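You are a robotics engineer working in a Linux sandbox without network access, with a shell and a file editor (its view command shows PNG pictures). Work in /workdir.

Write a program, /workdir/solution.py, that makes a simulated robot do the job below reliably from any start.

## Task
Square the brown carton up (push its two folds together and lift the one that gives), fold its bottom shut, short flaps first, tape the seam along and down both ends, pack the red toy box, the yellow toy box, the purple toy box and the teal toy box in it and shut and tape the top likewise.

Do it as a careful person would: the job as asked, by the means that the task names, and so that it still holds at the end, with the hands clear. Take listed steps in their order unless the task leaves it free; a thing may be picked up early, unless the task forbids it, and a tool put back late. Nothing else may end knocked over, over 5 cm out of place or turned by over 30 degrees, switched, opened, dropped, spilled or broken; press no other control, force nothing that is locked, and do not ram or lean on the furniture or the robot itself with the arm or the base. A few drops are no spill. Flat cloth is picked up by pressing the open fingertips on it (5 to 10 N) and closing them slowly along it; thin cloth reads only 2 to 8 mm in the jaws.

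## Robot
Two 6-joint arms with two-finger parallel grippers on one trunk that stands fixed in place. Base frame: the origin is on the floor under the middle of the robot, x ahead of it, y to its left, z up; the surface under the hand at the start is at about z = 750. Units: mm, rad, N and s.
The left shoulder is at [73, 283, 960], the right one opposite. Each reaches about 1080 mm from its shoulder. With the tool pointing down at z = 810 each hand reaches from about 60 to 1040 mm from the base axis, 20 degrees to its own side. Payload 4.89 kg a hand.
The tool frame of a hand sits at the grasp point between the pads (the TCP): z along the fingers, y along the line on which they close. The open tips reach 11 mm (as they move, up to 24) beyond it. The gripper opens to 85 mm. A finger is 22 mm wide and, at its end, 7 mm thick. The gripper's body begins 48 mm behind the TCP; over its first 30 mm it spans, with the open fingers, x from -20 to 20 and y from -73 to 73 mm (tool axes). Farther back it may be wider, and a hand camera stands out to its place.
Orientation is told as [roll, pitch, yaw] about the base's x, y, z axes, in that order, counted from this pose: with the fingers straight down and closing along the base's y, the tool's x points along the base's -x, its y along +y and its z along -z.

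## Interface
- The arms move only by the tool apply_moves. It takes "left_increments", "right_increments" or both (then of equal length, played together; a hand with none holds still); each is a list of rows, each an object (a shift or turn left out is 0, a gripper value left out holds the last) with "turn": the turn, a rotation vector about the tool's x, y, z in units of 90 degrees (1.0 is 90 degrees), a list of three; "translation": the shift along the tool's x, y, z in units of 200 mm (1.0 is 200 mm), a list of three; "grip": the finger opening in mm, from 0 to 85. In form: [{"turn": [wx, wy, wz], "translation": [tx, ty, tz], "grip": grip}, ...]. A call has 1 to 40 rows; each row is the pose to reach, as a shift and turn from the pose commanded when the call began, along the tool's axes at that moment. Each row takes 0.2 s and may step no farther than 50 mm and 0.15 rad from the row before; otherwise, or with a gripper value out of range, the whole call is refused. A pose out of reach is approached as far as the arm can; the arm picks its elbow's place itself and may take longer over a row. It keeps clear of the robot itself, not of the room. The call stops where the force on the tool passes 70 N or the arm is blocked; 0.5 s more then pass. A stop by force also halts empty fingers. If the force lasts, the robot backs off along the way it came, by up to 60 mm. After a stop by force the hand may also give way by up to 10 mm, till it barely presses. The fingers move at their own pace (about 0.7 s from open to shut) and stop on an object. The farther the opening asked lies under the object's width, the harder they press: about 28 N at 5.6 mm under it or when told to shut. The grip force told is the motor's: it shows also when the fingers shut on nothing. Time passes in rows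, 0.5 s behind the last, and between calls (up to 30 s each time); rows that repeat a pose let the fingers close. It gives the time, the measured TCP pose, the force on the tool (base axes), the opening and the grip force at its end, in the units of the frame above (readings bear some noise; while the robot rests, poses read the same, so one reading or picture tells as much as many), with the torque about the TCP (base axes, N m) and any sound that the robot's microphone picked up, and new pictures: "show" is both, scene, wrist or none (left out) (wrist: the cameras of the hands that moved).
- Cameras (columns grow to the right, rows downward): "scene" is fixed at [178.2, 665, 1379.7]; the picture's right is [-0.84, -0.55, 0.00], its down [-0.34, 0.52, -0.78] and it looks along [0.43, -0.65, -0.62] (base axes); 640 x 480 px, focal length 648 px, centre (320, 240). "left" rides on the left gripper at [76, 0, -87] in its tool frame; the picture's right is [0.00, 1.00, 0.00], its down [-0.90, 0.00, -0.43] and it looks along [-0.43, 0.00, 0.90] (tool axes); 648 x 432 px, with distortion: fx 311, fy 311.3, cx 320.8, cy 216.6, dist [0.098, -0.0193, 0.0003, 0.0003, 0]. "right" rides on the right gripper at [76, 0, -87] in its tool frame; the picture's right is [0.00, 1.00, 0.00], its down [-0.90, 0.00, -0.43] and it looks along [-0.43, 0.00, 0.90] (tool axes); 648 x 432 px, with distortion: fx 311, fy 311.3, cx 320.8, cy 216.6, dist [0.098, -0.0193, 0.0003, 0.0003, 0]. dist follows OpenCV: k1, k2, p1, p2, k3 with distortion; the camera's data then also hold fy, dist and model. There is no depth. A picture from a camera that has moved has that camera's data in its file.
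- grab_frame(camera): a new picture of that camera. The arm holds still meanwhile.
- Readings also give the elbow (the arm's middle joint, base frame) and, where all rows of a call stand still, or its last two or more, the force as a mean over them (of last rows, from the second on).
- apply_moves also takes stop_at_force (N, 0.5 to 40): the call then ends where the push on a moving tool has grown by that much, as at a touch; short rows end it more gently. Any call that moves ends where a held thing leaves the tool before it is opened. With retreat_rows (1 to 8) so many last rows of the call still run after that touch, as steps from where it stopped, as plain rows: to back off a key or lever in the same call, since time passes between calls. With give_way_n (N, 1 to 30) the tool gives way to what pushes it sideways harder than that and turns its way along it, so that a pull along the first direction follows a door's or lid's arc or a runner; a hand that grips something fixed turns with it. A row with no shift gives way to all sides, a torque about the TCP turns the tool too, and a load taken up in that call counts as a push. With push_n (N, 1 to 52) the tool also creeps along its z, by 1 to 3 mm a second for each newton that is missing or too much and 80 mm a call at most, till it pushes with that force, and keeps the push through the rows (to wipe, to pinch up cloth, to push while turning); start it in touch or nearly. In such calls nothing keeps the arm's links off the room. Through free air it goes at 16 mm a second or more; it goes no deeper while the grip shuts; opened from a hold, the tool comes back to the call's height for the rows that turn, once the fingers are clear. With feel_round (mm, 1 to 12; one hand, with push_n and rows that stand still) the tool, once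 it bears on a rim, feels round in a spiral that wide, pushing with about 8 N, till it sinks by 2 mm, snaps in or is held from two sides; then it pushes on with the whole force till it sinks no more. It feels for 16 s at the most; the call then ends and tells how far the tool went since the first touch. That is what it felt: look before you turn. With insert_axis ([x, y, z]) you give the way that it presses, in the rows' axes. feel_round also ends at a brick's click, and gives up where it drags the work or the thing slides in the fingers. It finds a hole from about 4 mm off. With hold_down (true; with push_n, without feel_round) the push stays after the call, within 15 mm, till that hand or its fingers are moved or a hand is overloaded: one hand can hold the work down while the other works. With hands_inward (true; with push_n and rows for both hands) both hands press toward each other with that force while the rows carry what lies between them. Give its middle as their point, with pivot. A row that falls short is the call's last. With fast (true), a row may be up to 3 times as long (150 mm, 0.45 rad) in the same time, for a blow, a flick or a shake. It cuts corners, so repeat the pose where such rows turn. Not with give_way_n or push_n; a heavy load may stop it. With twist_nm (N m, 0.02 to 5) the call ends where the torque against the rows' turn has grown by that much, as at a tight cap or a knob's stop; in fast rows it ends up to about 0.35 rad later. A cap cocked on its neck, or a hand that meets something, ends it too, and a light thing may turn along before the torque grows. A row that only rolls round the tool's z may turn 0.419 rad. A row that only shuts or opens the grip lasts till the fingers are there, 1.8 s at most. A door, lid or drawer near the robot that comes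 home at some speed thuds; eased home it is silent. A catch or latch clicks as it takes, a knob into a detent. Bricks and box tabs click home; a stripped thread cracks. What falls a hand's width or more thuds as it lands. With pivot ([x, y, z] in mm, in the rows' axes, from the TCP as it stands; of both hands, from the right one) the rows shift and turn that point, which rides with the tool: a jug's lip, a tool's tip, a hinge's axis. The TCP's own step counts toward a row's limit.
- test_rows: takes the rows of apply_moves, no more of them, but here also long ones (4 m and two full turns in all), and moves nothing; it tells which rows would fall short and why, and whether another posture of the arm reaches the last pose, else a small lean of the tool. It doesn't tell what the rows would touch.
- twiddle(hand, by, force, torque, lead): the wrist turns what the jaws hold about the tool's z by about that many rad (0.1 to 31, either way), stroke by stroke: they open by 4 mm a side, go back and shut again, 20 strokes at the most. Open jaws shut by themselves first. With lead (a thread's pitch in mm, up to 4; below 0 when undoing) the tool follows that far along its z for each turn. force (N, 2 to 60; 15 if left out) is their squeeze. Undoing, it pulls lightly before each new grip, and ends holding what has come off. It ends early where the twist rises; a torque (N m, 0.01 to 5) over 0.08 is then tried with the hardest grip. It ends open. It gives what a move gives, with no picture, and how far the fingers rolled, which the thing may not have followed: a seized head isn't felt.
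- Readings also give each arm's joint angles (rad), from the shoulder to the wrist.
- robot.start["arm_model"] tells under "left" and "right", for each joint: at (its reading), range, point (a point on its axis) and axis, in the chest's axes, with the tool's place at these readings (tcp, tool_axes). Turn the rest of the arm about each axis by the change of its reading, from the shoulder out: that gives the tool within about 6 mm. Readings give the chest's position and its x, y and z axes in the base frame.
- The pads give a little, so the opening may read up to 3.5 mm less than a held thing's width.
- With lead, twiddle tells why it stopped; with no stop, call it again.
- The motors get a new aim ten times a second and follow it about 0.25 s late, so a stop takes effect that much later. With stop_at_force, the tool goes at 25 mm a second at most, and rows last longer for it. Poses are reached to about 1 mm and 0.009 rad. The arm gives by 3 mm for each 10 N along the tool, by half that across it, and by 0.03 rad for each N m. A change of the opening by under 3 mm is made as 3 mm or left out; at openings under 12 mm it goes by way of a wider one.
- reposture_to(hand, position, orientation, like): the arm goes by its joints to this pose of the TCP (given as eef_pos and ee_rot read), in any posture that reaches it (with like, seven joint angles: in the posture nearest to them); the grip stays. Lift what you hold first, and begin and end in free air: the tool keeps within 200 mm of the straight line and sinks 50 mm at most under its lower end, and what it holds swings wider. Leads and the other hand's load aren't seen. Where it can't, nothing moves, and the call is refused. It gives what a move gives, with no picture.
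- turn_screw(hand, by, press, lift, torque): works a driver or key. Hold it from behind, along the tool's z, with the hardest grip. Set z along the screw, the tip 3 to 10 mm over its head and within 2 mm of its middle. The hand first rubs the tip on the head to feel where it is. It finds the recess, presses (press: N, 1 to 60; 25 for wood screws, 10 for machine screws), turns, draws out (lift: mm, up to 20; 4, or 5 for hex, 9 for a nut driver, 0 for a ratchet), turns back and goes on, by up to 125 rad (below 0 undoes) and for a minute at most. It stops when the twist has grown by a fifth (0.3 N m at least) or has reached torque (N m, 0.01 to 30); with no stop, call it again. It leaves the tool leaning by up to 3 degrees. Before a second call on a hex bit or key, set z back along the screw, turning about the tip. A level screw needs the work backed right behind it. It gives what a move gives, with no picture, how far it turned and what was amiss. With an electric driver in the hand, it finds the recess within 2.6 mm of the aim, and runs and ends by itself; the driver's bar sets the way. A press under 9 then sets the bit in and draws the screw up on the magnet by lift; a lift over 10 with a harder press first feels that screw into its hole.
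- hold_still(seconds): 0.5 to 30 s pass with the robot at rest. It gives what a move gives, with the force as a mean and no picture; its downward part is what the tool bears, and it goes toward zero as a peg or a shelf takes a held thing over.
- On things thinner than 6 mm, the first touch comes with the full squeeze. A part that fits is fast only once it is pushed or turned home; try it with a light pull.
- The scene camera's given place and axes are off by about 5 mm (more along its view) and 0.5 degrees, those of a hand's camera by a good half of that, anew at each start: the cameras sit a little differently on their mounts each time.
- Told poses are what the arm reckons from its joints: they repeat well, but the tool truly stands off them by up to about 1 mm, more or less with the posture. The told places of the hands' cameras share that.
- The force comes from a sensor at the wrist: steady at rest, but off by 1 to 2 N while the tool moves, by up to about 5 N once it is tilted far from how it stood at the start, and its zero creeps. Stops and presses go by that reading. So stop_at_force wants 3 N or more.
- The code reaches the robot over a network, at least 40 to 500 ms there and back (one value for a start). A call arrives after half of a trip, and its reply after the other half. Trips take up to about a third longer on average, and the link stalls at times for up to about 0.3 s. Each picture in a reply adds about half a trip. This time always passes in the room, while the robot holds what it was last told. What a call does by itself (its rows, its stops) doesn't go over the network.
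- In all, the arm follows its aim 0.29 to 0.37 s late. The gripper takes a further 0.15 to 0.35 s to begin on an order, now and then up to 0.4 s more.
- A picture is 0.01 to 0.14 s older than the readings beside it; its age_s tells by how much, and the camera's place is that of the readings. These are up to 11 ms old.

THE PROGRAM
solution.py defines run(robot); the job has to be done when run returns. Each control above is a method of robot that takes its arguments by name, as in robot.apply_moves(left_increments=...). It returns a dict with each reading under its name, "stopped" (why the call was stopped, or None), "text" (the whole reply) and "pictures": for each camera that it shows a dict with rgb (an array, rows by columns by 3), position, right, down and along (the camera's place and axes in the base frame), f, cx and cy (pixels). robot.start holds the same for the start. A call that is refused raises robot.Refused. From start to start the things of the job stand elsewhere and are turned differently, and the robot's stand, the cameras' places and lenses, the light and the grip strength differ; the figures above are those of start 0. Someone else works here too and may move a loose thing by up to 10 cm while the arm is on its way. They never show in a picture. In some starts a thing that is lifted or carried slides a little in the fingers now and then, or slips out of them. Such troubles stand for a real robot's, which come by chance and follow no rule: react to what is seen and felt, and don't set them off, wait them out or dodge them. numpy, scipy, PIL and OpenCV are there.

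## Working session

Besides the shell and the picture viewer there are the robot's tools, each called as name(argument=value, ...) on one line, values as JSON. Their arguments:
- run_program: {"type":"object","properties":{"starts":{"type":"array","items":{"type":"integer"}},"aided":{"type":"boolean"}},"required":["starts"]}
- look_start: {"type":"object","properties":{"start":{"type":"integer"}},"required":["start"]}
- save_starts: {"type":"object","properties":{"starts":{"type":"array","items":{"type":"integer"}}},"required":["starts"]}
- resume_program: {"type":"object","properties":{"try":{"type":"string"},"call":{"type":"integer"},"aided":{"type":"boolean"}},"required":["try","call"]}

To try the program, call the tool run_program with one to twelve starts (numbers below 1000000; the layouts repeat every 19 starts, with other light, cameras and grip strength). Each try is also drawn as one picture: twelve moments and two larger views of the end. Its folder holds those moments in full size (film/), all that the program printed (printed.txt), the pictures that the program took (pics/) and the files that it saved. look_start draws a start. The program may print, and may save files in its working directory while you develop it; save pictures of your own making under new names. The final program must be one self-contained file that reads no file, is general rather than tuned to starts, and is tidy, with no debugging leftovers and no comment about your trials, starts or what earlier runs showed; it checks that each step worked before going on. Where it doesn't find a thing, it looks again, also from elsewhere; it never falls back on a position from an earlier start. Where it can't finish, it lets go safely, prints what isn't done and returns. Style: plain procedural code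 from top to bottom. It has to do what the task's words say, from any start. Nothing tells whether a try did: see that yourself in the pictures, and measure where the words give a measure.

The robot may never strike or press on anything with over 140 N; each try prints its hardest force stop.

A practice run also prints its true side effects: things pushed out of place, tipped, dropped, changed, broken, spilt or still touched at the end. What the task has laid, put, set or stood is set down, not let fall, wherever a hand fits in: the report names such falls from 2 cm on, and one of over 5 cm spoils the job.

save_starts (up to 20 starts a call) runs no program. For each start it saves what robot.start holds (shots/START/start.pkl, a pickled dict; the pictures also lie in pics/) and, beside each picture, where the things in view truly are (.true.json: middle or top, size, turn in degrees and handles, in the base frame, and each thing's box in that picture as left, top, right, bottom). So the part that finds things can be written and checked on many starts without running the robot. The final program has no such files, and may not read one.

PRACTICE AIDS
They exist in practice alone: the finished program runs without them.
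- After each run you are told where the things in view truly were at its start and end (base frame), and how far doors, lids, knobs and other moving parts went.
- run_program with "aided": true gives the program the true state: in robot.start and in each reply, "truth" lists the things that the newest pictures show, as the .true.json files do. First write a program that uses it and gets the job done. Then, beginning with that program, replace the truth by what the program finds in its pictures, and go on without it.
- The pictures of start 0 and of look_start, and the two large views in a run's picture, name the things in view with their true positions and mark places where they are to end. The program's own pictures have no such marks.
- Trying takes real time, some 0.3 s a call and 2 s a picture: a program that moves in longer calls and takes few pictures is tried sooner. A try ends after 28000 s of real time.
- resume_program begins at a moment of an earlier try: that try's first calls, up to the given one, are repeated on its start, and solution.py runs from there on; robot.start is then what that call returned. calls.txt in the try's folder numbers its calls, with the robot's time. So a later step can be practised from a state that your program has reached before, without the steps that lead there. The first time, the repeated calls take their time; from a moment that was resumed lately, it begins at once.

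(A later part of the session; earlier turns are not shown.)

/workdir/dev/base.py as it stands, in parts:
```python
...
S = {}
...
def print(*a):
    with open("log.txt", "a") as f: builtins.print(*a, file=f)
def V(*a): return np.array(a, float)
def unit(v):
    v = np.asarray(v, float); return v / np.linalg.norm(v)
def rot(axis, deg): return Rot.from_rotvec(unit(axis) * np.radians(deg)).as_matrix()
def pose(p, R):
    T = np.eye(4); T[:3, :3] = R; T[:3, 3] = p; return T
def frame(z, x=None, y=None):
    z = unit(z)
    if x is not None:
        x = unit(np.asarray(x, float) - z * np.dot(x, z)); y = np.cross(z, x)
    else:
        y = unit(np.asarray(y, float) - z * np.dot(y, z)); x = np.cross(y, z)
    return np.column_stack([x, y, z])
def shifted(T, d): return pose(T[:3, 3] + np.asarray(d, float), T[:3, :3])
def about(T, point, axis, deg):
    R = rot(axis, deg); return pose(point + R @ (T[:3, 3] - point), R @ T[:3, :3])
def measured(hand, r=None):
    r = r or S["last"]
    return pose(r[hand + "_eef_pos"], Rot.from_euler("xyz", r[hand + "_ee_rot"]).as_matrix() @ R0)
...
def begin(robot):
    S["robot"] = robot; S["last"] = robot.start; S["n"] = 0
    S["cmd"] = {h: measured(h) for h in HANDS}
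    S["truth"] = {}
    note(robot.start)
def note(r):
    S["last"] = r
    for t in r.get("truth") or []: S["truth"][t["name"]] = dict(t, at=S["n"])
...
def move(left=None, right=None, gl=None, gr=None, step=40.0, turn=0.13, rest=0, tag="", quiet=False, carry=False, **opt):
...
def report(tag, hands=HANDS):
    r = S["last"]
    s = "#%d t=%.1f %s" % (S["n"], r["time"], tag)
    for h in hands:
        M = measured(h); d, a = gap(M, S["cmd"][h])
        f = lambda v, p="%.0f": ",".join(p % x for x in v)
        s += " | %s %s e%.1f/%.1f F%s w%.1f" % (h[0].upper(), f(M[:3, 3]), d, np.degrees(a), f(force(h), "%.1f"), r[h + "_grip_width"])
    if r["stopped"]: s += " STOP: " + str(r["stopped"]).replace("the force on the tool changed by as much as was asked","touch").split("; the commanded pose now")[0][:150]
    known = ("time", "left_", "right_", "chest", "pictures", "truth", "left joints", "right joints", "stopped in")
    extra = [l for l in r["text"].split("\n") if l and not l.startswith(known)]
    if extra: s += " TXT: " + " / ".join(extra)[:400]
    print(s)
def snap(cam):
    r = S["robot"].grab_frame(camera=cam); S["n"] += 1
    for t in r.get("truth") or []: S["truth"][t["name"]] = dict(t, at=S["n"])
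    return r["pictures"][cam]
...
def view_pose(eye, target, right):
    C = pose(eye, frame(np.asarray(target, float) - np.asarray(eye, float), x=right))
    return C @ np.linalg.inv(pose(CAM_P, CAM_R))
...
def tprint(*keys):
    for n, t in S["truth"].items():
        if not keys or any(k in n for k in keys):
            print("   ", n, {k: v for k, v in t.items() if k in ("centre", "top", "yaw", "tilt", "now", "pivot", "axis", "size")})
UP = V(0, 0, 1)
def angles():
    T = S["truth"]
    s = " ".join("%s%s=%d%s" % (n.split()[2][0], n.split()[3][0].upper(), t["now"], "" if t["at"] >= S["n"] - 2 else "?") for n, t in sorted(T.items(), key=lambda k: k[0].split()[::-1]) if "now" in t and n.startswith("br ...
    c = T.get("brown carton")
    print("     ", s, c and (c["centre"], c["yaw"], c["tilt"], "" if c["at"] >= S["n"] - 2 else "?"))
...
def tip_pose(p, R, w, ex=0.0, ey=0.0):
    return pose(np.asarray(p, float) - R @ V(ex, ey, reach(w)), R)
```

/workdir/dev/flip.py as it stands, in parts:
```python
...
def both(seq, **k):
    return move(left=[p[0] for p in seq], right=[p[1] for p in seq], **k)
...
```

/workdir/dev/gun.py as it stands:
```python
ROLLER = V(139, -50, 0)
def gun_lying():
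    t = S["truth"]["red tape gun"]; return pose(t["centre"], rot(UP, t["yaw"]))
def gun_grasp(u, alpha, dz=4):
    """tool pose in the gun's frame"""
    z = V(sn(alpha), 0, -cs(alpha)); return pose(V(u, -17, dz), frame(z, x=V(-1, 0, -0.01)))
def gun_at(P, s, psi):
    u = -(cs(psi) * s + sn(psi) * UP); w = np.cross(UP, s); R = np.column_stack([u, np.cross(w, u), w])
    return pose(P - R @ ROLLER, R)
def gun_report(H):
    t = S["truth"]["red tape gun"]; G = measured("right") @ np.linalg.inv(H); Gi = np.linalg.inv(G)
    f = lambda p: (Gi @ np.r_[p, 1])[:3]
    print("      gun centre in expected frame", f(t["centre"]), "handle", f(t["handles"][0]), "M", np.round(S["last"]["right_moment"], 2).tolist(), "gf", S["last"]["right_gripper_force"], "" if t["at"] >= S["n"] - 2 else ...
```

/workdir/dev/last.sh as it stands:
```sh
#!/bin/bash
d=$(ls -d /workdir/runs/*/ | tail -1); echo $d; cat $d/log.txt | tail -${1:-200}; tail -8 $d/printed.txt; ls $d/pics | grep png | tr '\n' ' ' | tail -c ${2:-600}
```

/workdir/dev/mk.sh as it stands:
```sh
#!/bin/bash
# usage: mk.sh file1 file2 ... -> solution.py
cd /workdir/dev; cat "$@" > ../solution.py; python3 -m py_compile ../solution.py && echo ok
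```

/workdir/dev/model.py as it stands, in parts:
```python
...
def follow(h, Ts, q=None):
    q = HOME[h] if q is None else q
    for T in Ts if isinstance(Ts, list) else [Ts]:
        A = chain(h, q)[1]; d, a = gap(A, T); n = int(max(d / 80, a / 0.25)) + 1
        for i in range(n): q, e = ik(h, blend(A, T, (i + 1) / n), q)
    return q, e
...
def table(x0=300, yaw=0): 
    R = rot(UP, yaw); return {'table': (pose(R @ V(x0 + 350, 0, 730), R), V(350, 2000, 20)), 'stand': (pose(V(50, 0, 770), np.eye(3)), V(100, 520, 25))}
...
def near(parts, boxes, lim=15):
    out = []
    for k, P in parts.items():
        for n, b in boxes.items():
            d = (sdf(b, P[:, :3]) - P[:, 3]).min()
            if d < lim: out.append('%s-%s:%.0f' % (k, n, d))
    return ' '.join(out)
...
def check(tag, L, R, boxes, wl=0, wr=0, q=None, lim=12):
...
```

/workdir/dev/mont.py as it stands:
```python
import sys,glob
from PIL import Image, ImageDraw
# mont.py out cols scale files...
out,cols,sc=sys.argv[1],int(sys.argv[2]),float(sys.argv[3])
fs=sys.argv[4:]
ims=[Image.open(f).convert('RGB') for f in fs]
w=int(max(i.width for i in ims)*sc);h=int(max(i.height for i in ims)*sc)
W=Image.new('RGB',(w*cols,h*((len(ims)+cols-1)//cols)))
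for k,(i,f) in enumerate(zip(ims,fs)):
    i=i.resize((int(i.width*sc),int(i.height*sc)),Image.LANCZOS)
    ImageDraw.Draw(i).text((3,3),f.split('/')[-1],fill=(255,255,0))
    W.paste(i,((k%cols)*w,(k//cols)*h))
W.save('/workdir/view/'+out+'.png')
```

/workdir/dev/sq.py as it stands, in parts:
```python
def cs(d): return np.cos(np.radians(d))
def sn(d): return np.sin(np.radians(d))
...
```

```bash
/workdir/dev/last.sh 60 100 | cut -c1-260; cd /workdir; d=$(ls -d runs/*/ | tail -1); python3 dev/mont.py m1 3 0.6 $(ls $d/pics/*scene.png | tail -4) $(ls $d/pics/*right.png | tail -2)
```

```text
/workdir/runs/020_start1/
#1 t=81.1 beside | L 484,-91,836 e2.3/0.2 F0.5,-1.2,2.1 w0.0 | R 483,-410,834 e1.6/0.3 F-1.9,-0.5,-1.9 w0.0 TXT: the left forearm leant on something, up to 30 N
#2 t=83.6 squeeze | L 484,-115,837 e3.4/0.3 F0.2,3.4,3.8 w0.0 | R 483,-386,835 e2.6/0.6 F-1.7,-4.5,-1.8 w0.0 TXT: the left forearm leant on something, up to 46 N / hardest press of base, trunk or arm so far: 45 N
      bB=0 fB=0 lB=0 rB=0 bT=0 fT=0 lT=0 rT=0 bW=93 lW=86 rW=86 ([490.0, -246.0, 752.0], -90.0, 0, '')
#3 t=88.5 half | L 490,-90,914 e2.1/0.3 F0.4,3.1,0.2 w0.0 | R 490,-360,914 e1.7/0.3 F-1.2,-5.9,-2.2 w0.0 TXT: the left forearm leant on something, up to 35 N / hardest press of base, trunk or arm so far: 45 N
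      bB=0 fB=0 lB=0 rB=0 bT=0 fT=0 lT=0 rT=0 bW=93 lW=86 rW=86 ([435.0, -221.0, 850.0], -89.0, 45, '')
#4 t=92.8 turned | L 495,-65,886 e1.5/0.1 F0.7,2.3,1.7 w0.0 | R 495,-335,885 e2.1/0.5 F-0.4,-6.4,-1.6 w0.0 TXT: hardest press of base, trunk or arm so far: 45 N
      bB=0 fB=0 lB=0 rB=0 bT=0 fT=0 lT=0 rT=0 bW=93 lW=86 rW=86 ([411.0, -197.0, 879.0], -89.0, 90, '')
#5 t=95.0 down | L 495,-65,881 e2.0/0.2 F1.1,2.9,5.6 w0.0 | R 495,-335,880 e2.0/0.4 F-0.5,-4.2,0.5 w0.0 TXT: hardest press of base, trunk or arm so far: 45 N
#6 t=98.5 free | L 489,-6,1063 e0.7/0.2 F0.7,-1.7,1.1 w0.0 | R 489,-394,1064 e0.7/0.5 F-1.2,-1.4,-1.6 w0.0 TXT: hardest press of base, trunk or arm so far: 45 N
      bB=0 fB=0 lB=0 rB=0 bT=0 fT=0 lT=0 rT=0 bW=93 lW=86 rW=86 ([410.0, -197.0, 876.0], -89.0, 90, '')
    brown carton {'centre': [410.0, -197.0, 876.0], 'size': [220.0, 101.0, 4.0], 'yaw': -89.0, 'tilt': 90}
    brown carton back wall {'centre': [564.0, -203.0, 876.0], 'axis': [0.0, 0.0, 1.0], 'pivot': [564.0, -313.0, 876.0], 'now': 93.4}
    brown carton right wall {'centre': [489.0, -312.0, 876.0], 'axis': [0.0, 0.0, 1.0], 'pivot': [414.0, -307.0, 876.0], 'now': 86.6}
    brown carton back bottom flap {'centre': [564.0, -203.0, 965.0], 'axis': [0.01, -1.0, 0.0], 'pivot': [564.0, -203.0, 927.0], 'now': 0.0}
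    brown carton back top flap {'centre': [564.0, -203.0, 788.0], 'axis': [-0.01, 1.0, 0.0], 'pivot': [564.0, -203.0, 826.0], 'now': 0.1}
    brown carton right bottom flap {'centre': [489.0, -312.0, 961.0], 'axis': [-1.0, 0.04, 0.0], 'pivot': [489.0, -312.0, 923.0], 'now': -0.0}
    brown carton right top flap {'centre': [489.0, -312.0, 792.0], 'axis': [1.0, -0.04, 0.0], 'pivot': [489.0, -312.0, 830.0], 'now': -0.0}
    brown carton left wall {'centre': [486.0, -88.0, 876.0], 'axis': [0.0, 0.0, 1.0], 'pivot': [561.0, -93.0, 876.0], 'now': 86.6}
    brown carton left bottom flap {'centre': [486.0, -88.0, 961.0], 'axis': [1.0, -0.04, 0.0], 'pivot': [486.0, -88.0, 923.0], 'now': 0.0}
    brown carton left top flap {'centre': [486.0, -88.0, 792.0], 'axis': [-1.0, 0.04, 0.0], 'pivot': [486.0, -88.0, 830.0], 'now': 0.0}
    brown carton front bottom flap {'centre': [411.0, -197.0, 965.0], 'axis': [-0.01, 1.0, 0.0], 'pivot': [410.0, -197.0, 927.0], 'now': 0.1}
    brown carton front top flap {'centre': [411.0, -197.0, 788.0], 'axis': [0.01, -1.0, 0.0], 'pivot': [411.0, -197.0, 826.0], 'now': 0.1}
    brown carton inside {'top': [487.0, -196.0, 921.0], 'size': [208.0, 138.0], 'yaw': -89.0}
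png 045_scene.png 046_left.png 046_right.png 046_scene.png 048_left.png 048_right.png 048_scene.png 
```

View /workdir/view/m1.png

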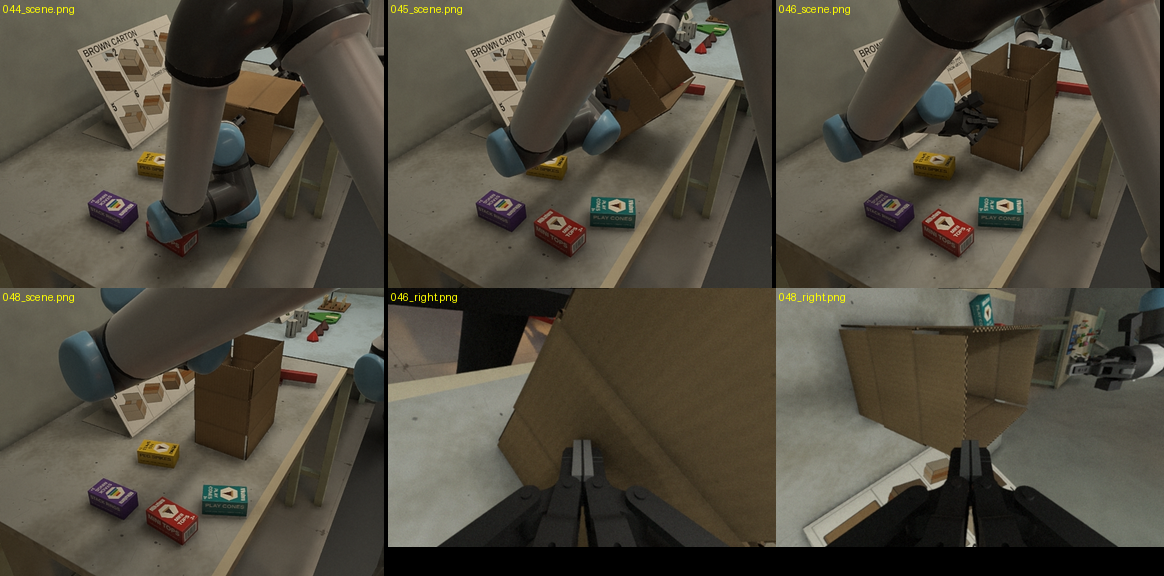

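```bash
cd /workdir/dev; cat > flap.py <<'EOF'
def flap_tip(hinge, out, phi, r, M, half):
    """closed fingers with axes M pressing a flap that is folded by phi; half: half the tip's width across the hinge"""
    n = out * cs(phi) + UP * sn(phi); d = UP * cs(phi) - out * sn(phi)
    side = unit(out - M[:, 2] * (out @ M[:, 2]))
    k = np.clip((n @ side) * 4, -1, 1)
    return pose(hinge + d * r + n * 1.5 + side * half * k - 24 * M[:, 2], M)
EOF
cat > e14.py <<'EOF'
def run(robot):
    begin(robot)
    e = rot(UP, -89) @ V(1, 0, 0); C = V(487.5, -200, 876)
    move(left=view_pose(V(480, 60, 1250), V(487, -200, 930), V(1, 0, 0)), gl=85, tag="look", show="both"); angles()
    M = frame(-UP, x=e); hinge = C + e * 112 + UP * 47
    f = lambda phi: flap_tip(hinge, e, phi, 58, M, 11)
    move(right=[shifted(f(0), 60 * UP + 20 * e), shifted(f(0), 8 * e)], gr=0, tag="beside")
    now = 0
    for peak in (45, 90, 110, 135, 150):
        move(right=[f(p) for p in np.linspace(now, peak, 12)], step=10, rest=3, tag="to %d" % peak, stop_at_force=10); snap("left"); angles()
        move(right=[f(p) for p in np.linspace(peak, 0, 12)], step=15, rest=2, tag="back"); snap("left"); angles()
    note(robot.hold_still(seconds=30)); snap("left"); angles()
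EOF
./mk.sh base.py sq.py flap.py e14.py; tail -1 ../runs/020_start1/calls.txt
```

```text
ok
33 98.5 s apply_moves
```

resume_program(try="020_start1", call=33, aided=true)

```text
start 1: the program ran to its end; ended at 192 s after 24 calls; force stops 0; side effects: none; picture: runs/021_start1/film.png
truly, at the start (base frame, mm): brown carton middle [487.0, -160.0, 752.0], turned -90.0 degrees; red toy box middle [440.0, 224.0, 770.0], turned -95.0 degrees; brown carton inside top [442.0, -160.0, 828.0], turned -90.0 degrees; yellow toy box middle [604.0, 19.0, 770.0], turned 106.0 degrees; purple toy box middle [596.0, 206.0, 770.0], turned 90.0 degrees; teal toy box middle [382.0, 90.0, 770.0], turned 116.0 degrees; leaflet middle [821.0, -235.0, 883.0], turned -90.0 degrees; brown carton back top flap middle [576.0, -310.0, 761.0], turned to 0.0 degrees (shut 90.0, open 0.0); brown carton back wall middle [487.0, -310.0, 761.0], turned to 178.0 degrees (shut 90.0, open 0.0); brown carton front top flap middle [576.0, -160.0, 752.0], turned to 0.0 degrees (shut 90.0, open 0.0); brown carton left top flap middle [572.0, -125.0, 758.0], turned to 0.0 degrees (shut 90.0, open 0.0); brown carton back bottom flap middle [398.0, -310.0, 761.0], turned to 0.0 degrees (shut 90.0, open 0.0); brown carton left wall middle [487.0, -125.0, 758.0], turned to 2.0 degrees (shut 90.0, open 0.0); red tape gun middle [516.0, -571.0, 779.0], turned 10.0 degrees; brown carton front bottom flap middle [398.0, -160.0, 752.0], turned to 0.0 degrees (shut 90.0, open 0.0); brown carton left bottom flap middle [402.0, -125.0, 758.0], turned to 0.0 degrees (shut 90.0, open 0.0)
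truly, at the end (base frame, mm): brown carton middle [410.0, -117.0, 876.0], turned -82.0 degrees; red toy box middle [450.0, 196.0, 770.0], turned -97.0 degrees; brown carton inside top [486.0, -107.0, 921.0], turned -82.0 degrees; yellow toy box middle [604.0, 19.0, 770.0], turned 106.0 degrees; purple toy box middle [596.0, 206.0, 770.0], turned 90.0 degrees; teal toy box middle [382.0, 90.0, 770.0], turned 116.0 degrees; brown carton right bottom flap middle [502.0, -226.0, 961.0], turned to 1.1 degrees (shut 90.0, open 0.0); brown carton right wall middle [502.0, -227.0, 876.0], turned to 82.5 degrees (shut 90.0, open 0.0); brown carton left bottom flap middle [472.0, -5.0, 961.0], turned to 0.0 degrees (shut 90.0, open 0.0); brown carton back bottom flap middle [564.0, -115.0, 965.0], turned to 0.0 degrees (shut 90.0, open 0.0); brown carton front bottom flap middle [410.0, -117.0, 965.0], turned to 0.1 degrees (shut 90.0, open 0.0); brown carton right top flap middle [502.0, -227.0, 792.0], turned to -0.0 degrees (shut 90.0, open 0.0); brown carton back wall middle [564.0, -115.0, 876.0], turned to 97.5 degrees (shut 90.0, open 0.0); brown carton left wall middle [472.0, -5.0, 876.0], turned to 82.5 degrees (shut 90.0, open 0.0); brown carton back top flap middle [563.0, -115.0, 788.0], turned to 0.7 degrees (shut 90.0, open 0.0); brown carton front top flap middle [410.0, -117.0, 788.0], turned to -0.1 degrees (shut 90.0, open 0.0)
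truly, parts that move: brown carton back top flap turns from 90 (shut) to 0 (open) degrees: 0 at the start, 0 to 0.7 on the way, 0.7 at the end; brown carton back wall turns from 90 (shut) to 0 (open) degrees: 178 at the start, 93.1 to 178 on the way, 97.5 at the end; brown carton front top flap turns from 90 (shut) to 0 (open) degrees: 0 at the start, -0.1 to 0.1 on the way, -0.1 at the end; brown carton left top flap turns from 90 (shut) to 0 (open) degrees: 0 at the start, 0 to 0 on the way, 0 at the end; brown carton back bottom flap turns from 90 (shut) to 0 (open) degrees: 0 at the start, 0 to 0 on the way, 0 at the end; brown carton left wall turns from 90 (shut) to 0 (open) degrees: 2 at the start, 2 to 86.9 on the way, 82.5 at the end; brown carton front bottom flap turns from 90 (shut) to 0 (open) degrees: 0 at the start, 0 to 0.1 on the way, 0.1 at the end; brown carton left bottom flap turns from 90 (shut) to 0 (open) degrees: 0 at the start, 0 to 0 on the way, 0 at the end
```

```bash
/workdir/dev/last.sh 60 100 | cut -c1-160; cd /workdir; d=$(ls -d runs/*/ | tail -1); python3 dev/mont.py m1 3 0.6 $(ls $d/pics/*left.png | tail -9 | head -6)
```

```text
/workdir/runs/021_start1/
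#1 t=102.6 look | L 482,-35,1183 e0.7/0.1 F0.1,-0.3,-0.5 w85.1 TXT: hardest press of base, trunk or arm so far: 45 N
      bB=0 fB=0 lB=0 rB=0 bT=0 lT=0 rT=0 bW=93 lW=86 rW=86 ([410.0, -197.0, 876.0], -89.0, 90, '')
#2 t=107.0 beside | R 489,-332,1006 e1.4/0.2 F-0.5,0.2,0.8 w0.0 TXT: hardest press of base, trunk or arm so far: 45 N
#3 t=111.0 to 45 | R 489,-282,989 e1.1/0.2 F0.5,-0.4,0.9 w0.0 TXT: hardest press of base, trunk or arm so far: 45 N
      bB=0 fB=0 lB=0 rB=1 bT=0 fT=0 lT=0? rT=0 bW=96 lW=83 rW=83 ([411.0, -152.0, 876.0], -88.0, 90, '')
#5 t=115.1 back | R 490,-323,1005 e1.1/0.2 F0.2,0.1,1.1 w0.0 TXT: hardest press of base, trunk or arm so far: 45 N
      bB=0 fB=0 lB=0 rB=1 bT=0 fT=0 lT=0? rT=0 bW=96 lW=83 rW=83 ([411.0, -152.0, 876.0], -88.0, 90, '')
#7 t=121.1 to 90 | R 488,-254,948 e0.3/0.2 F0.3,-0.5,1.1 w0.0 TXT: hardest press of base, trunk or arm so far: 45 N
      bB=0 fB=0 lB=0 rB=1 bT=0 fT=0 lT=0? rT=0 bW=97 lW=82 rW=82 ([412.0, -121.0, 876.0], -86.0, 90, '')
#9 t=125.3 back | R 490,-323,1005 e1.3/0.2 F0.7,0.2,0.7 w0.0 TXT: hardest press of base, trunk or arm so far: 45 N
      bB=0 fB=0 lB=0 rB=1 bT=0 fT=0 lT=0? rT=0 bW=97 lW=82 rW=82 ([412.0, -121.0, 876.0], -86.0, 90, '')
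#11 t=132.2 to 110 | R 488,-246,929 e0.4/0.2 F0.3,-0.3,0.6 w0.0 TXT: hardest press of base, trunk or arm so far: 45 N
      bB=0 fB=0 lB=0 rB=1 bT=0 fT=0 lT=0? rT=0 bW=97 lW=82 rW=82 ([412.0, -111.0, 876.0], -86.0, 90, '')
#13 t=136.4 back | R 490,-324,1005 e1.0/0.2 F0.3,-0.1,0.7 w0.0 TXT: hardest press of base, trunk or arm so far: 45 N
      bB=0 fB=0 lB=0 rB=1 bT=0 fT=0 lT=0? rT=0 bW=97 lW=82 rW=82 ([412.0, -111.0, 876.0], -86.0, 90, '')
#15 t=143.8 to 135 | R 489,-254,914 e0.0/0.0 F0.4,-0.2,0.2 w0.0 STOP: stopped in row 24 (right hand): touch TXT: hardest press of base, trunk or arm so far: 45 
      bB=0 fB=0 lB=0 rB=-1 bT=0 fT=0 lT=0? rT=0 bW=97 lW=82 rW=82 ([412.0, -114.0, 876.0], -85.0, 90, '')
#17 t=148.4 back | R 489,-324,1005 e0.8/0.3 F0.5,0.2,1.0 w0.0 TXT: hardest press of base, trunk or arm so far: 45 N
      bB=0 fB=0 lB=0 rB=0 bT=0 fT=0 lT=0? rT=0 bW=97 lW=82 rW=82 ([412.0, -112.0, 876.0], -85.0, 90, '')
#19 t=155.8 to 150 | R 489,-255,914 e0.0/0.0 F0.4,0.1,0.4 w0.0 STOP: stopped in row 22 (right hand): touch TXT: hardest press of base, trunk or arm so far: 45 N
      bB=0 fB=0 lB=0 rB=0 bT=0 fT=0 lT=0? rT=0 bW=97 lW=82 rW=82 ([412.0, -117.0, 876.0], -84.0, 90, '')
#21 t=160.5 back | R 490,-324,1006 e0.9/0.4 F0.4,0.2,1.1 w0.0 TXT: hardest press of base, trunk or arm so far: 45 N
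      bB=0 fB=0 lB=0 rB=1 bT=0 fT=0 lT=0? rT=0 bW=97 lW=82 rW=82 ([410.0, -117.0, 876.0], -82.0, 90, '')
      bB=0 fB=0 lB=0 rB=1 bT=0 fT=0 lT=0? rT=0 bW=97 lW=82 rW=82 ([410.0, -117.0, 876.0], -82.0, 90, '')
left.png 068_left.png 070_left.png 073_left.png 075_left.png 078_left.png 080_left.png 083_left.png 
```

View /workdir/view/m1.png

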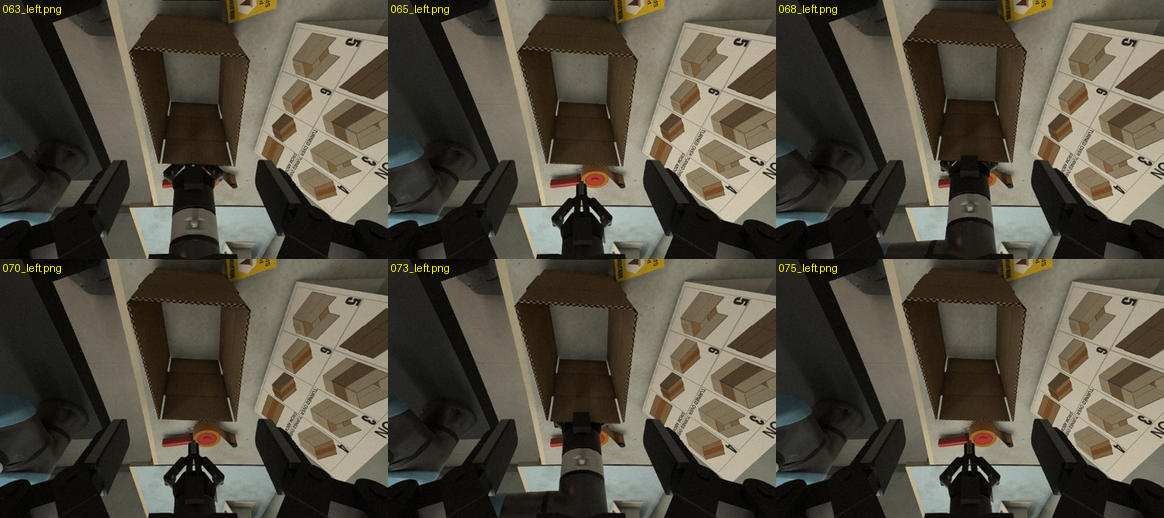

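```bash
cd /workdir/dev; cat > e14.py <<'EOF'
def run(robot):
    begin(robot)
    e = rot(UP, -89) @ V(1, 0, 0); C = V(487.5, -200, 876)
    def f(phi, d=V(0, 0, 0), o=0):
        return [shifted(flap_tip(C + s * 112 + UP * 47, s, phi, 58, frame(-UP * cs(20) - s * sn(20), x=s), 11), d + o * s) for s in (-e, e)]
    both([f(0, 60 * UP, 20), f(0, o=8)], gl=0, gr=0, tag="beside")
    for peak in (45, 90, 110, 135, 150):
        both([f(p) for p in np.linspace(0, peak, 12)], step=10, rest=3, tag="to %d" % peak, stop_at_force=10, show="both"); angles()
        both([f(p) for p in np.linspace(peak, 0, 12)], step=15, rest=2, tag="back", show="both"); angles()
    note(robot.hold_still(seconds=30)); snap("left"); angles()
EOF
sed -i 's/ and not l.startswith(known)\]/ and not l.startswith(known + ("hardest press", "stops so far"))]/' base.py
./mk.sh base.py sq.py flip.py flap.py e14.py
```

```text
ok
```

resume_program(try="020_start1", call=33, aided=true)

```text
start 1: the program ran to its end; ended at 189 s after 13 calls; force stops 0; side effects: none; picture: runs/022_start1/film.png
truly, at the start (base frame, mm): brown carton middle [487.0, -160.0, 752.0], turned -90.0 degrees; red toy box middle [440.0, 224.0, 770.0], turned -95.0 degrees; brown carton inside top [442.0, -160.0, 828.0], turned -90.0 degrees; yellow toy box middle [604.0, 19.0, 770.0], turned 106.0 degrees; purple toy box middle [596.0, 206.0, 770.0], turned 90.0 degrees; teal toy box middle [382.0, 90.0, 770.0], turned 116.0 degrees; leaflet middle [821.0, -235.0, 883.0], turned -90.0 degrees; brown carton back top flap middle [576.0, -310.0, 761.0], turned to 0.0 degrees (shut 90.0, open 0.0); brown carton back wall middle [487.0, -310.0, 761.0], turned to 178.0 degrees (shut 90.0, open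 0.0); brown carton front top flap middle [576.0, -160.0, 752.0], turned to 0.0 degrees (shut 90.0, open 0.0); brown carton left top flap middle [572.0, -125.0, 758.0], turned to 0.0 degrees (shut 90.0, open 0.0); brown carton back bottom flap middle [398.0, -310.0, 761.0], turned to 0.0 degrees (shut 90.0, open 0.0); brown carton left wall middle [487.0, -125.0, 758.0], turned to 2.0 degrees (shut 90.0, open 0.0); red tape gun middle [516.0, -571.0, 779.0], turned 10.0 degrees; brown carton front bottom flap middle [398.0, -160.0, 752.0], turned to 0.0 degrees (shut 90.0, open 0.0); brown carton left bottom flap middle [402.0, -125.0, 758.0], turned to 0.0 degrees (shut 90.0, open 0.0)
truly, at the end (base frame, mm): brown carton middle [410.0, -195.0, 876.0], turned -91.0 degrees; red toy box middle [450.0, 196.0, 770.0], turned -97.0 degrees; brown carton inside top [487.0, -196.0, 921.0], turned -91.0 degrees; yellow toy box middle [604.0, 19.0, 770.0], turned 106.0 degrees; purple toy box middle [596.0, 206.0, 770.0], turned 90.0 degrees; teal toy box middle [382.0, 90.0, 770.0], turned 116.0 degrees; brown carton left bottom flap middle [486.0, -125.0, 927.0], turned to 84.5 degrees (shut 90.0, open 0.0); brown carton right bottom flap middle [488.0, -273.0, 927.0], turned to 84.5 degrees (shut 90.0, open 0.0); brown carton right wall middle [486.0, -311.0, 876.0], turned to 87.4 degrees (shut 90.0, open 0.0); brown carton left wall middle [488.0, -87.0, 876.0], turned to 87.4 degrees (shut 90.0, open 0.0); brown carton back bottom flap middle [564.0, -203.0, 965.0], turned to 0.0 degrees (shut 90.0, open 0.0); brown carton front bottom flap middle [410.0, -195.0, 965.0], turned to 0.1 degrees (shut 90.0, open 0.0); brown carton back wall middle [564.0, -203.0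, 876.0], turned to 92.6 degrees (shut 90.0, open 0.0); brown carton right top flap middle [486.0, -311.0, 792.0], turned to -0.0 degrees (shut 90.0, open 0.0); brown carton left top flap middle [488.0, -87.0, 792.0], turned to -0.0 degrees (shut 90.0, open 0.0); brown carton back top flap middle [564.0, -203.0, 788.0], turned to 0.3 degrees (shut 90.0, open 0.0)
truly, parts that move: brown carton back top flap turns from 90 (shut) to 0 (open) degrees: 0 at the start, 0 to 0.4 on the way, 0.3 at the end; brown carton back wall turns from 90 (shut) to 0 (open) degrees: 178 at the start, 92.2 to 178 on the way, 92.6 at the end; brown carton front top flap turns from 90 (shut) to 0 (open) degrees: 0 at the start, 0 to 0.7 on the way, 0.4 at the end; brown carton left top flap turns from 90 (shut) to 0 (open) degrees: 0 at the start, 0 to 0 on the way, -0 at the end; brown carton back bottom flap turns from 90 (shut) to 0 (open) degrees: 0 at the start, 0 to 0 on the way, 0 at the end; brown carton left wall turns from 90 (shut) to 0 (open) degrees: 2 at the start, 2 to 87.8 on the way, 87.4 at the end; brown carton front bottom flap turns from 90 (shut) to 0 (open) degrees: 0 at the start, 0 to 0.1 on the way, 0.1 at the end; brown carton left bottom flap turns from 90 (shut) to 0 (open) degrees: 0 at the start, 0 to 149.6 on the way, 84.5 at the end
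```

```bash
/workdir/dev/last.sh 60 100 | cut -c1-200; cd /workdir; d=$(ls -d runs/*/ | tail -1); python3 dev/mont.py m1 3 0.6 $(ls $d/pics/*left.png | tail -9 | head -6)
```

```text
/workdir/runs/022_start1/
#1 t=102.8 beside | L 484,-60,1000 e0.9/0.1 F0.0,-0.1,0.5 w0.0 | R 490,-339,1000 e1.0/0.4 F0.0,-0.2,-0.2 w0.0
#2 t=106.8 to 45 | L 485,-108,984 e1.4/0.3 F-0.5,3.6,2.0 w0.0 | R 489,-290,985 e1.1/0.2 F0.2,-4.7,1.7 w0.0
      bB=0 fB=0 lB=44 rB=43 bT=0 fT=0 lT=0 rT=0 bW=92 lW=87 rW=87 ([410.0, -195.0, 876.0], -91.0, 90, '')
#3 t=111.0 back | L 485,-68,1000 e0.6/0.2 F0.0,-0.6,0.0 w0.0 | R 490,-332,1000 e0.5/0.4 F-0.3,-0.1,0.5 w0.0
      bB=0 fB=0 lB=21 rB=20 bT=0 fT=0 lT=0 rT=0 bW=92 lW=87 rW=87 ([410.0, -195.0, 876.0], -90.0, 90, '')
#4 t=117.0 to 90 | L 486,-148,952 e1.6/0.1 F-0.3,1.0,3.1 w0.0 | R 488,-251,952 e1.6/0.3 F-0.2,-1.4,3.3 w0.0
      bB=0 fB=0 lB=88 rB=89 bT=0 fT=0 lT=0 rT=0 bW=92 lW=87 rW=87 ([410.0, -195.0, 876.0], -91.0, 90, '')
#5 t=121.1 back | L 485,-68,999 e0.8/0.2 F0.2,-1.4,-0.1 w0.0 | R 490,-332,999 e0.6/0.3 F0.3,-0.4,0.3 w0.0
      bB=0 fB=0 lB=47 rB=47 bT=0 fT=0 lT=0 rT=0 bW=92 lW=87 rW=87 ([410.0, -195.0, 876.0], -91.0, 90, '')
#6 t=127.9 to 110 | L 486,-145,932 e1.1/0.1 F0.8,-0.4,3.5 w0.0 | R 488,-254,931 e1.2/0.4 F-0.8,0.5,3.5 w0.0
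      bB=0 fB=0 lB=109 rB=109 bT=0 fT=0 lT=0 rT=0 bW=92 lW=87 rW=87 ([410.0, -195.0, 876.0], -91.0, 90, '')
#7 t=132.1 back | L 485,-68,1000 e0.4/0.2 F0.0,-1.0,-0.1 w0.0 | R 490,-331,1000 e0.7/0.4 F-0.3,-0.5,0.3 w0.0
      bB=0 fB=0 lB=59 rB=59 bT=0 fT=0 lT=0 rT=0 bW=92 lW=87 rW=87 ([410.0, -195.0, 876.0], -91.0, 90, '')
#8 t=140.0 to 135 | L 486,-132,910 e0.8/0.1 F0.9,-3.2,1.7 w0.0 | R 488,-267,910 e1.2/0.4 F-1.3,2.3,1.6 w0.0
      bB=0 fB=0 lB=135 rB=135 bT=0 fT=0 lT=0 rT=0 bW=93 lW=87 rW=87 ([410.0, -195.0, 876.0], -90.0, 90, '')
#9 t=144.3 back | L 485,-68,999 e0.6/0.1 F0.5,-0.8,0.0 w0.0 | R 490,-331,1000 e0.8/0.2 F-0.3,0.0,0.1 w0.0
      bB=0 fB=0 lB=73 rB=73 bT=0 fT=0 lT=0 rT=0 bW=92 lW=87 rW=87 ([410.0, -195.0, 876.0], -90.0, 90, '')
#10 t=152.8 to 150 | L 485,-120,900 e1.1/0.1 F-0.2,-3.8,1.1 w0.0 | R 489,-279,900 e1.2/0.3 F-0.3,1.3,1.7 w0.0
      bB=0 fB=0 lB=149 rB=149 bT=0 fT=0 lT=0 rT=0 bW=93 lW=86 rW=86 ([410.0, -195.0, 876.0], -90.0, 90, '')
#11 t=157.4 back | L 485,-68,1000 e0.3/0.2 F-0.1,-1.0,0.2 w0.0 | R 490,-331,1000 e1.1/0.2 F0.3,-0.4,0.3 w0.0
      bB=0 fB=0 lB=84 rB=84 bT=0 fT=0 lT=0 rT=0 bW=92 lW=87 rW=87 ([410.0, -195.0, 876.0], -91.0, 90, '')
      bB=0 fB=0 lB=84 rB=84 bT=0 fT=0 lT=0 rT=0 bW=92 lW=87 rW=87 ([410.0, -195.0, 876.0], -91.0, 90, '')
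.png 064_left.png 064_right.png 064_scene.png 065_left.png 065_right.png 065_scene.png 068_left.png 
```

```bash
cd /workdir/dev; cat > e15.py <<'EOF'
def run(robot):
    begin(robot)
    e = rot(UP, -90.5) @ V(1, 0, 0); h = np.cross(UP, e); C = V(487, -199, 876)
    def f(phi, d=V(0, 0, 0), o=0):
        out = []
        for s, n in ((-e, -h), (e, h)):
            M = frame(-UP * cs(30) - s * sn(30), x=-h); low = M[:, 1] * -np.sign(M[2, 1])
            out.append(shifted(flap_tip(C + n * 77 + UP * 51, n, phi, 52, M, 11), d + o * n - 7 * low))
        return out
    move(left=shifted(S["cmd"]["left"], 70 * UP), right=shifted(S["cmd"]["right"], 70 * UP))
    both([f(0, 70 * UP, 20), f(0, o=8)], gl=0, gr=0, tag="beside")
    now = 0
    for peak in (5, 10, 20, 30, 45, 70, 90, 93):
        r = both([f(p) for p in np.linspace(now, peak, 4)], step=10, rest=3, tag="to %d" % peak, stop_at_force=20, show="both"); angles(); now = peak
        if r["stopped"]: break
EOF
./mk.sh base.py sq.py flip.py flap.py e15.py
```

```text
ok
```

resume_program(try="022_start1", call=38, aided=true)

```text
start 1: the program ran to its end; ended at 135 s after 5 calls; force stops 0; side effects: toy carton back bottom is still touched; toy carton front bottom is still touched; picture: runs/023_start1/film.png
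truly, at the start (base frame, mm): brown carton middle [487.0, -160.0, 752.0], turned -90.0 degrees; red toy box middle [440.0, 224.0, 770.0], turned -95.0 degrees; brown carton inside top [442.0, -160.0, 828.0], turned -90.0 degrees; yellow toy box middle [604.0, 19.0, 770.0], turned 106.0 degrees; purple toy box middle [596.0, 206.0, 770.0], turned 90.0 degrees; teal toy box middle [382.0, 90.0, 770.0], turned 116.0 degrees; leaflet middle [821.0, -235.0, 883.0], turned -90.0 degrees; brown carton back top flap middle [576.0, -310.0, 761.0], turned to 0.0 degrees (shut 90.0, open 0.0); brown carton back wall middle [487.0, -310.0, 761.0], turned to 178.0 degrees (shut 90.0, open 0.0); brown carton front top flap middle [576.0, -160.0, 752.0], turned to 0.0 degrees (shut 90.0, open 0.0); brown carton left top flap middle [572.0, -125.0, 758.0], turned to 0.0 degrees (shut 90.0, open 0.0); brown carton back bottom flap middle [398.0, -310.0, 761.0], turned to 0.0 degrees (shut 90.0, open 0.0); brown carton left wall middle [487.0, -125.0, 758.0], turned to 2.0 degrees (shut 90.0, open 0.0); red tape gun middle [516.0, -571.0, 779.0], turned 10.0 degrees; brown carton front bottom flap middle [398.0, -160.0, 752.0], turned to 0.0 degrees (shut 90.0, open 0.0); brown carton left bottom flap middle [402.0, -125.0, 758.0], turned to 0.0 degrees (shut 90.0, open 0.0)
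truly, at the end (base frame, mm): brown carton middle [409.0, -198.0, 876.0], turned -92.0 degrees; red toy box middle [450.0, 196.0, 770.0], turned -97.0 degrees; brown carton inside top [485.0, -200.0, 921.0], turned -92.0 degrees; yellow toy box middle [604.0, 19.0, 770.0], turned 106.0 degrees; purple toy box middle [596.0, 206.0, 770.0], turned 90.0 degrees; teal toy box middle [382.0, 90.0, 770.0], turned 116.0 degrees; brown carton front bottom flap middle [411.0, -199.0, 965.0], turned to 3.8 degrees (shut 90.0, open 0.0); brown carton back bottom flap middle [560.0, -203.0, 965.0], turned to 3.8 degrees (shut 90.0, open 0.0); brown carton back wall middle [562.0, -203.0, 876.0], turned to 90.1 degrees (shut 90.0, open 0.0); brown carton left bottom flap middle [488.0, -117.0, 949.0], turned to 47.1 degrees (shut 90.0, open 0.0); brown carton right bottom flap middle [483.0, -284.0, 949.0], turned to 47.3 degrees (shut 90.0, open 0.0); brown carton left wall middle [489.0, -89.0, 876.0], turned to 89.9 degrees (shut 90.0, open 0.0); brown carton right wall middle [483.0, -312.0, 876.0], turned to 89.9 degrees (shut 90.0, open 0.0); brown carton front top flap middle [409.0, -198.0, 788.0], turned to 0.8 degrees (shut 90.0, open 0.0); brown carton back top flap middle [562.0, -203.0, 788.0], turned to 0.1 degrees (shut 90.0, open 0.0); brown carton left top flap middle [488.0, -89.0, 792.0], turned to -0.0 degrees (shut 90.0, open 0.0)
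truly, parts that move: brown carton back top flap turns from 90 (shut) to 0 (open) degrees: 0 at the start, 0 to 0.4 on the way, 0.1 at the end; brown carton back wall turns from 90 (shut) to 0 (open) degrees: 178 at the start, 90.1 to 178 on the way, 90.1 at the end; brown carton front top flap turns from 90 (shut) to 0 (open) degrees: 0 at the start, 0 to 0.9 on the way, 0.8 at the end; brown carton left top flap turns from 90 (shut) to 0 (open) degrees: 0 at the start, 0 to 0 on the way, -0 at the end; brown carton back bottom flap turns from 90 (shut) to 0 (open) degrees: 0 at the start, 0 to 3.8 on the way, 3.8 at the end; brown carton left wall turns from 90 (shut) to 0 (open) degrees: 2 at the start, 2 to 89.9 on the way, 89.9 at the end; brown carton front bottom flap turns from 90 (shut) to 0 (open) degrees: 0 at the start, 0 to 3.8 on the way, 3.8 at the end; brown carton left bottom flap turns from 90 (shut) to 0 (open) degrees: 0 at the start, 0 to 88.7 on the way, 47.1 at the end
```

```bash
/workdir/dev/last.sh 60 100 | cut -c1-200; cd /workdir; d=$(ls -d runs/*/ | tail -1); python3 dev/mont.py m1 3 0.6 $(ls $d/pics/*.png | tail -3)
```

```text
/workdir/runs/023_start1/
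#1 t=122.8  | L 485,-68,1070 e0.5/0.0 F0.2,-0.6,-0.4 w0.0 | R 490,-332,1070 e0.8/0.3 F-0.3,-0.8,-0.4 w0.0
#2 t=126.7 beside | L 389,-192,1003 e0.3/0.5 F-0.2,-1.4,1.0 w0.0 | R 584,-206,1004 e0.6/0.1 F-0.4,-0.9,0.4 w0.0
#3 t=129.1 to 5 | L 400,-192,1003 e1.8/0.2 F-3.0,-1.2,0.6 w0.0 | R 573,-205,1004 e1.2/0.2 F2.9,-0.6,-0.4 w0.0
      bB=3 fB=3 lB=47 rB=47 bT=0 fT=0 lT=0 rT=0 bW=90 lW=89 rW=89 ([410.0, -196.0, 876.0], -92.0, 90, '')
#4 t=131.8 to 10 | L 401,-193,1003 e5.8/0.9 F-15.6,-1.5,1.7 w0.0 | R 571,-206,1004 e4.3/1.1 F15.6,0.0,-0.6 w0.0
      bB=3 fB=3 lB=47 rB=47 bT=0 fT=0 lT=0 rT=0 bW=90 lW=89 rW=89 ([410.0, -197.0, 876.0], -92.0, 90, '')
#5 t=134.2 to 20 | L 400,-195,1003 e0.0/0.0 F-2.4,-0.5,1.1 w0.0 | R 570,-206,1004 e0.0/0.0 F1.8,-0.9,-0.5 w0.0 STOP: stopped in row 5 (left hand): touch
      bB=3 fB=3 lB=47 rB=47 bT=0 fT=0 lT=0 rT=0? bW=90 lW=89 rW=89 ([409.0, -198.0, 876.0], -92.0, 90, '')
png 066_scene.png 067_left.png 067_right.png 067_scene.png 068_left.png 068_right.png 068_scene.png 
```

```bash
cd /workdir/dev; cat > p4.py <<'EOF'
from model import *
import sys
cs=lambda d:np.cos(np.radians(d)); sn=lambda d:np.sin(np.radians(d))
ROLLER = V(139, -50, 0)
def gun_at(P, s, psi):
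    u = -(cs(psi) * s + sn(psi) * UP); w = np.cross(UP, s); R = np.column_stack([u, np.cross(w, u), w])
    return pose(P - R @ ROLLER, R)
def grasp(alpha,side,u=-58):
    H=pose(V(u,-17,4),frame(-UP,x=V(side,0,0))); return about(H,V(u+8,-17,-17),V(0,1,0),-alpha)
def gunbox(G): return {'roll':(G@pose(V(31,10,0),np.eye(3)),V(50,50,29)),'handle':(G@pose(V(-93,-17,0),np.eye(3)),V(61,10,17)),'nose':(G@pose(V(115,-40,0),np.eye(3)),V(36,20,29))}
def test(cx,cy,syaw,side,alpha=37,top=930,x0=300,lean=30):
    s=rot(UP,syaw)@V(1,0,0); C=V(cx,cy,top); H=grasp(alpha,side); print('box',cx,cy,'s',syaw,'side',side,'alpha',alpha)
    q={'right':follow('right',[pose(V(516,-571,979),rot(UP,10))@H])[0]}
    print('   pick',np.degrees(q['right']).round())
    Lh=tip=frame(-UP*cs(lean)-s*sn(lean),x=s); L=pose(C+s*85-11*tip[:,2],tip)
    for a,z,psi,l in ((-125,200,85,L),(-125,-50,85,L),(-100,12,80,L),(0,12,80,L),(122,12,45,None),(125,-50,35,None)):
        G=gun_at(C+s*a+UP*z,s,psi); B=table(x0)
        q,cl=check('  %d,%d,%d'%(a,z,psi),l,G@H,B,85,22,q=q)
        if l is not None: print('       ',near(cl['left'],gunbox(G),30),end='')
if __name__=='__main__':
    test(487,-199,90,1); test(487,-199,90,-1);test(400,-199,60,1,x0=200)
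EOF
python3 p4.py
```

```text
box 487 -199 s 90 side 1 alpha 37
   pick [-64. -18. 142. 135.  55. 109.]
  -125,200,85 | l [31, 22, 104, 143, 64, -56] self 268,119  | r [-10, -32, 109, 131, 85, -10] self 255,146  | 316 arm-fing
          -125,-50,85 | l [31, 22, 104, 143, 64, -56] self 268,119  | r [-10, -26, 144, 171, 85, -10] self 114,139  | 177 body-fing
          -100,12,80 | l [31, 22, 104, 143, 64, -56] self 268,119  | r [4, -25, 134, 162, 99, -6] self 166,188  | 168 body-fing
          0,12,80 | l [31, 22, 104, 143, 64, -56] self 268,119  | r [23, -15, 127, 162, 114, 7] self 198,185  | 97 body-fing
          122,12,45 | r [55, 21, 94, 130, 154, 22] self 278,93 
  125,-50,35 | r [57, 31, 92, 127, 160, 26] self 278,52 
box 487 -199 s 90 side -1 alpha 37
   pick [-64. -18. 142. 135.  55. -71.]
  -125,200,85 | l [31, 22, 104, 143, 64, -56] self 268,119  | r [-10, -32, 109, 131, 85, -175] ERR0.21 self 255,146  | 319 arm-fing
          -125,-50,85 | l [31, 22, 104, 143, 64, -56] self 268,119  | r [-10, -26, 144, 171, 85, -175] ERR0.21 self 114,139  | 178 body-fing
          -100,12,80 | l [31, 22, 104, 143, 64, -56] self 268,119  | r [4, -25, 134, 162, 99, -175] ERR0.15 self 166,188  | 169 body-fing
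          0,12,80 | l [31, 22, 104, 143, 64, -56] self 268,119  | r [24, -15, 127, 162, 114, -173] self 198,185  | 98 body-fing
          122,12,45 | r [55, 21, 94, 130, 154, -158] self 278,93 
  125,-50,35 | r [57, 31, 92, 127, 160, -154] self 278,52 
box 400 -199 s 60 side 1 alpha 37
   pick [-64. -18. 142. 135.  55. 109.]
  -125,200,85 | l [32, 24, 97, 122, 60, -88] self 275,115  | r [26, -38, 108, 104, 134, 40] self 257,143  | 314 arm-fing
          -125,-50,85 | l [32, 24, 97, 122, 60, -88] self 275,115  | r [26, -39, 145, 140, 134, 40] self 107,143  | 177 body-fing
          -100,12,80 | l [32, 24, 97, 122, 60, -88] self 275,115  | r [33, -31, 131, 124, 140, 47] self 179,126  | 168 body-fing
          0,12,80 | l [32, 24, 97, 122, 60, -88] self 275,115  | r [41, -15, 120, 121, 142, 58] self 224,106  | 97 arm-fing
          122,12,45 | r [49, 32, 66, 65, 150, 75] self 277,75 
  125,-50,35 | r [50, 44, 59, 58, 151, 78] self 278,69 
```

```bash
cd /workdir/dev; cat >> gun.py <<'EOF'
def grasp(alpha, side=1, u=-58, dz=0):
    H = pose(V(u, -17, 4), frame(-UP, x=V(side, 0, 0))); return shifted(about(H, V(u + 8, -17, -17), V(0, 1, 0), -alpha), dz * UP)
def refit(H):
    t = S["truth"]["red tape gun"]; G = measured("right") @ np.linalg.inv(H); Gi = np.linalg.inv(G)
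    c, hd = [(Gi @ np.r_[p, 1])[:3] for p in (t["centre"], t["handles"][0])]
    a = np.degrees(np.arctan2(hd[2] - c[2], c[0] - hd[0]))
    print("refit", c, a)
    return np.linalg.inv(pose(V(c[0], 0, c[2]), rot([0, 1, 0], a))) @ H
EOF
cat > e16.py <<'EOF'
def run(robot):
    begin(robot)
    e = rot(UP, -90.5) @ V(1, 0, 0); h = np.cross(UP, e); C = V(487, -199, 876)
    def f(phi, d=V(0, 0, 0), o=0):
        out = []
        for s, n in ((-e, -h), (e, h)):
            M = frame(-UP * cs(30) - s * sn(30), x=-h); low = M[:, 1] * -np.sign(M[2, 1])
            out.append(shifted(flap_tip(C + n * 77 + UP * 51, n, phi, 52, M, 11), d + o * n - 7 * low))
        return out
    move(left=shifted(S["cmd"]["left"], 70 * UP), right=shifted(S["cmd"]["right"], 70 * UP))
    both([f(0, 70 * UP, 20), f(0, o=8)], gl=0, gr=0, tag="beside")
    now = 0
    for peak in (20, 45, 70, 92):
        r = both([f(p) for p in np.linspace(now, peak, 4)], step=10, rest=3, tag="to %d" % peak, stop_at_force=20, show="both"); angles(); now = peak
        if r["stopped"]: return
    both([f(p) for p in np.linspace(92, 30, 6)] + [f(30, 70 * UP)], step=15, tag="back", show="both"); angles()
    tprint("bottom flap", "inside")
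    G0 = pose(V(516, -571, 779), rot(UP, 10)); H = grasp(35, dz=3); T = G0 @ H
    s = -e
    M = frame(-UP * cs(25) - s * sn(25), x=s)
    hold = lambda z: tip_pose(C + s * 70 + UP * (52.5 + z), M, 85, ex=11)
    move(right=shifted(T, 150 * UP), left=hold(80), gr=50, gl=85, tag="over", show="both")
    move(left=hold(8), step=10, rest=2, tag="straddle", show="both"); angles()
    move(left=hold(-4), step=3, rest=2, tag="straddle", show="both"); angles()
    move(right=[shifted(T, -50 * T[:3, 2]), T], step=20, tag="down")
    move(gr=0, rest=5, tag="shut", show="both"); gun_report(H)
    move(right=shifted(T, 30 * UP), step=8, rest=3, tag="lift", show="both", carry=True); gun_report(H)
    move(right=shifted(T, 200 * UP), step=20, rest=3, tag="lift", show="both", carry=True); gun_report(H)
    move(right=gun_at(C - s * 160 + UP * 60, s, 85) @ H, step=25, turn=0.1, rest=3, tag="turned", show="both", carry=True); gun_report(H)
EOF
./mk.sh base.py sq.py flip.py flap.py gun.py e16.py; tail -1 ../runs/022_start1/calls.txt
```

```text
ok
46 189.0 s grab_frame
```

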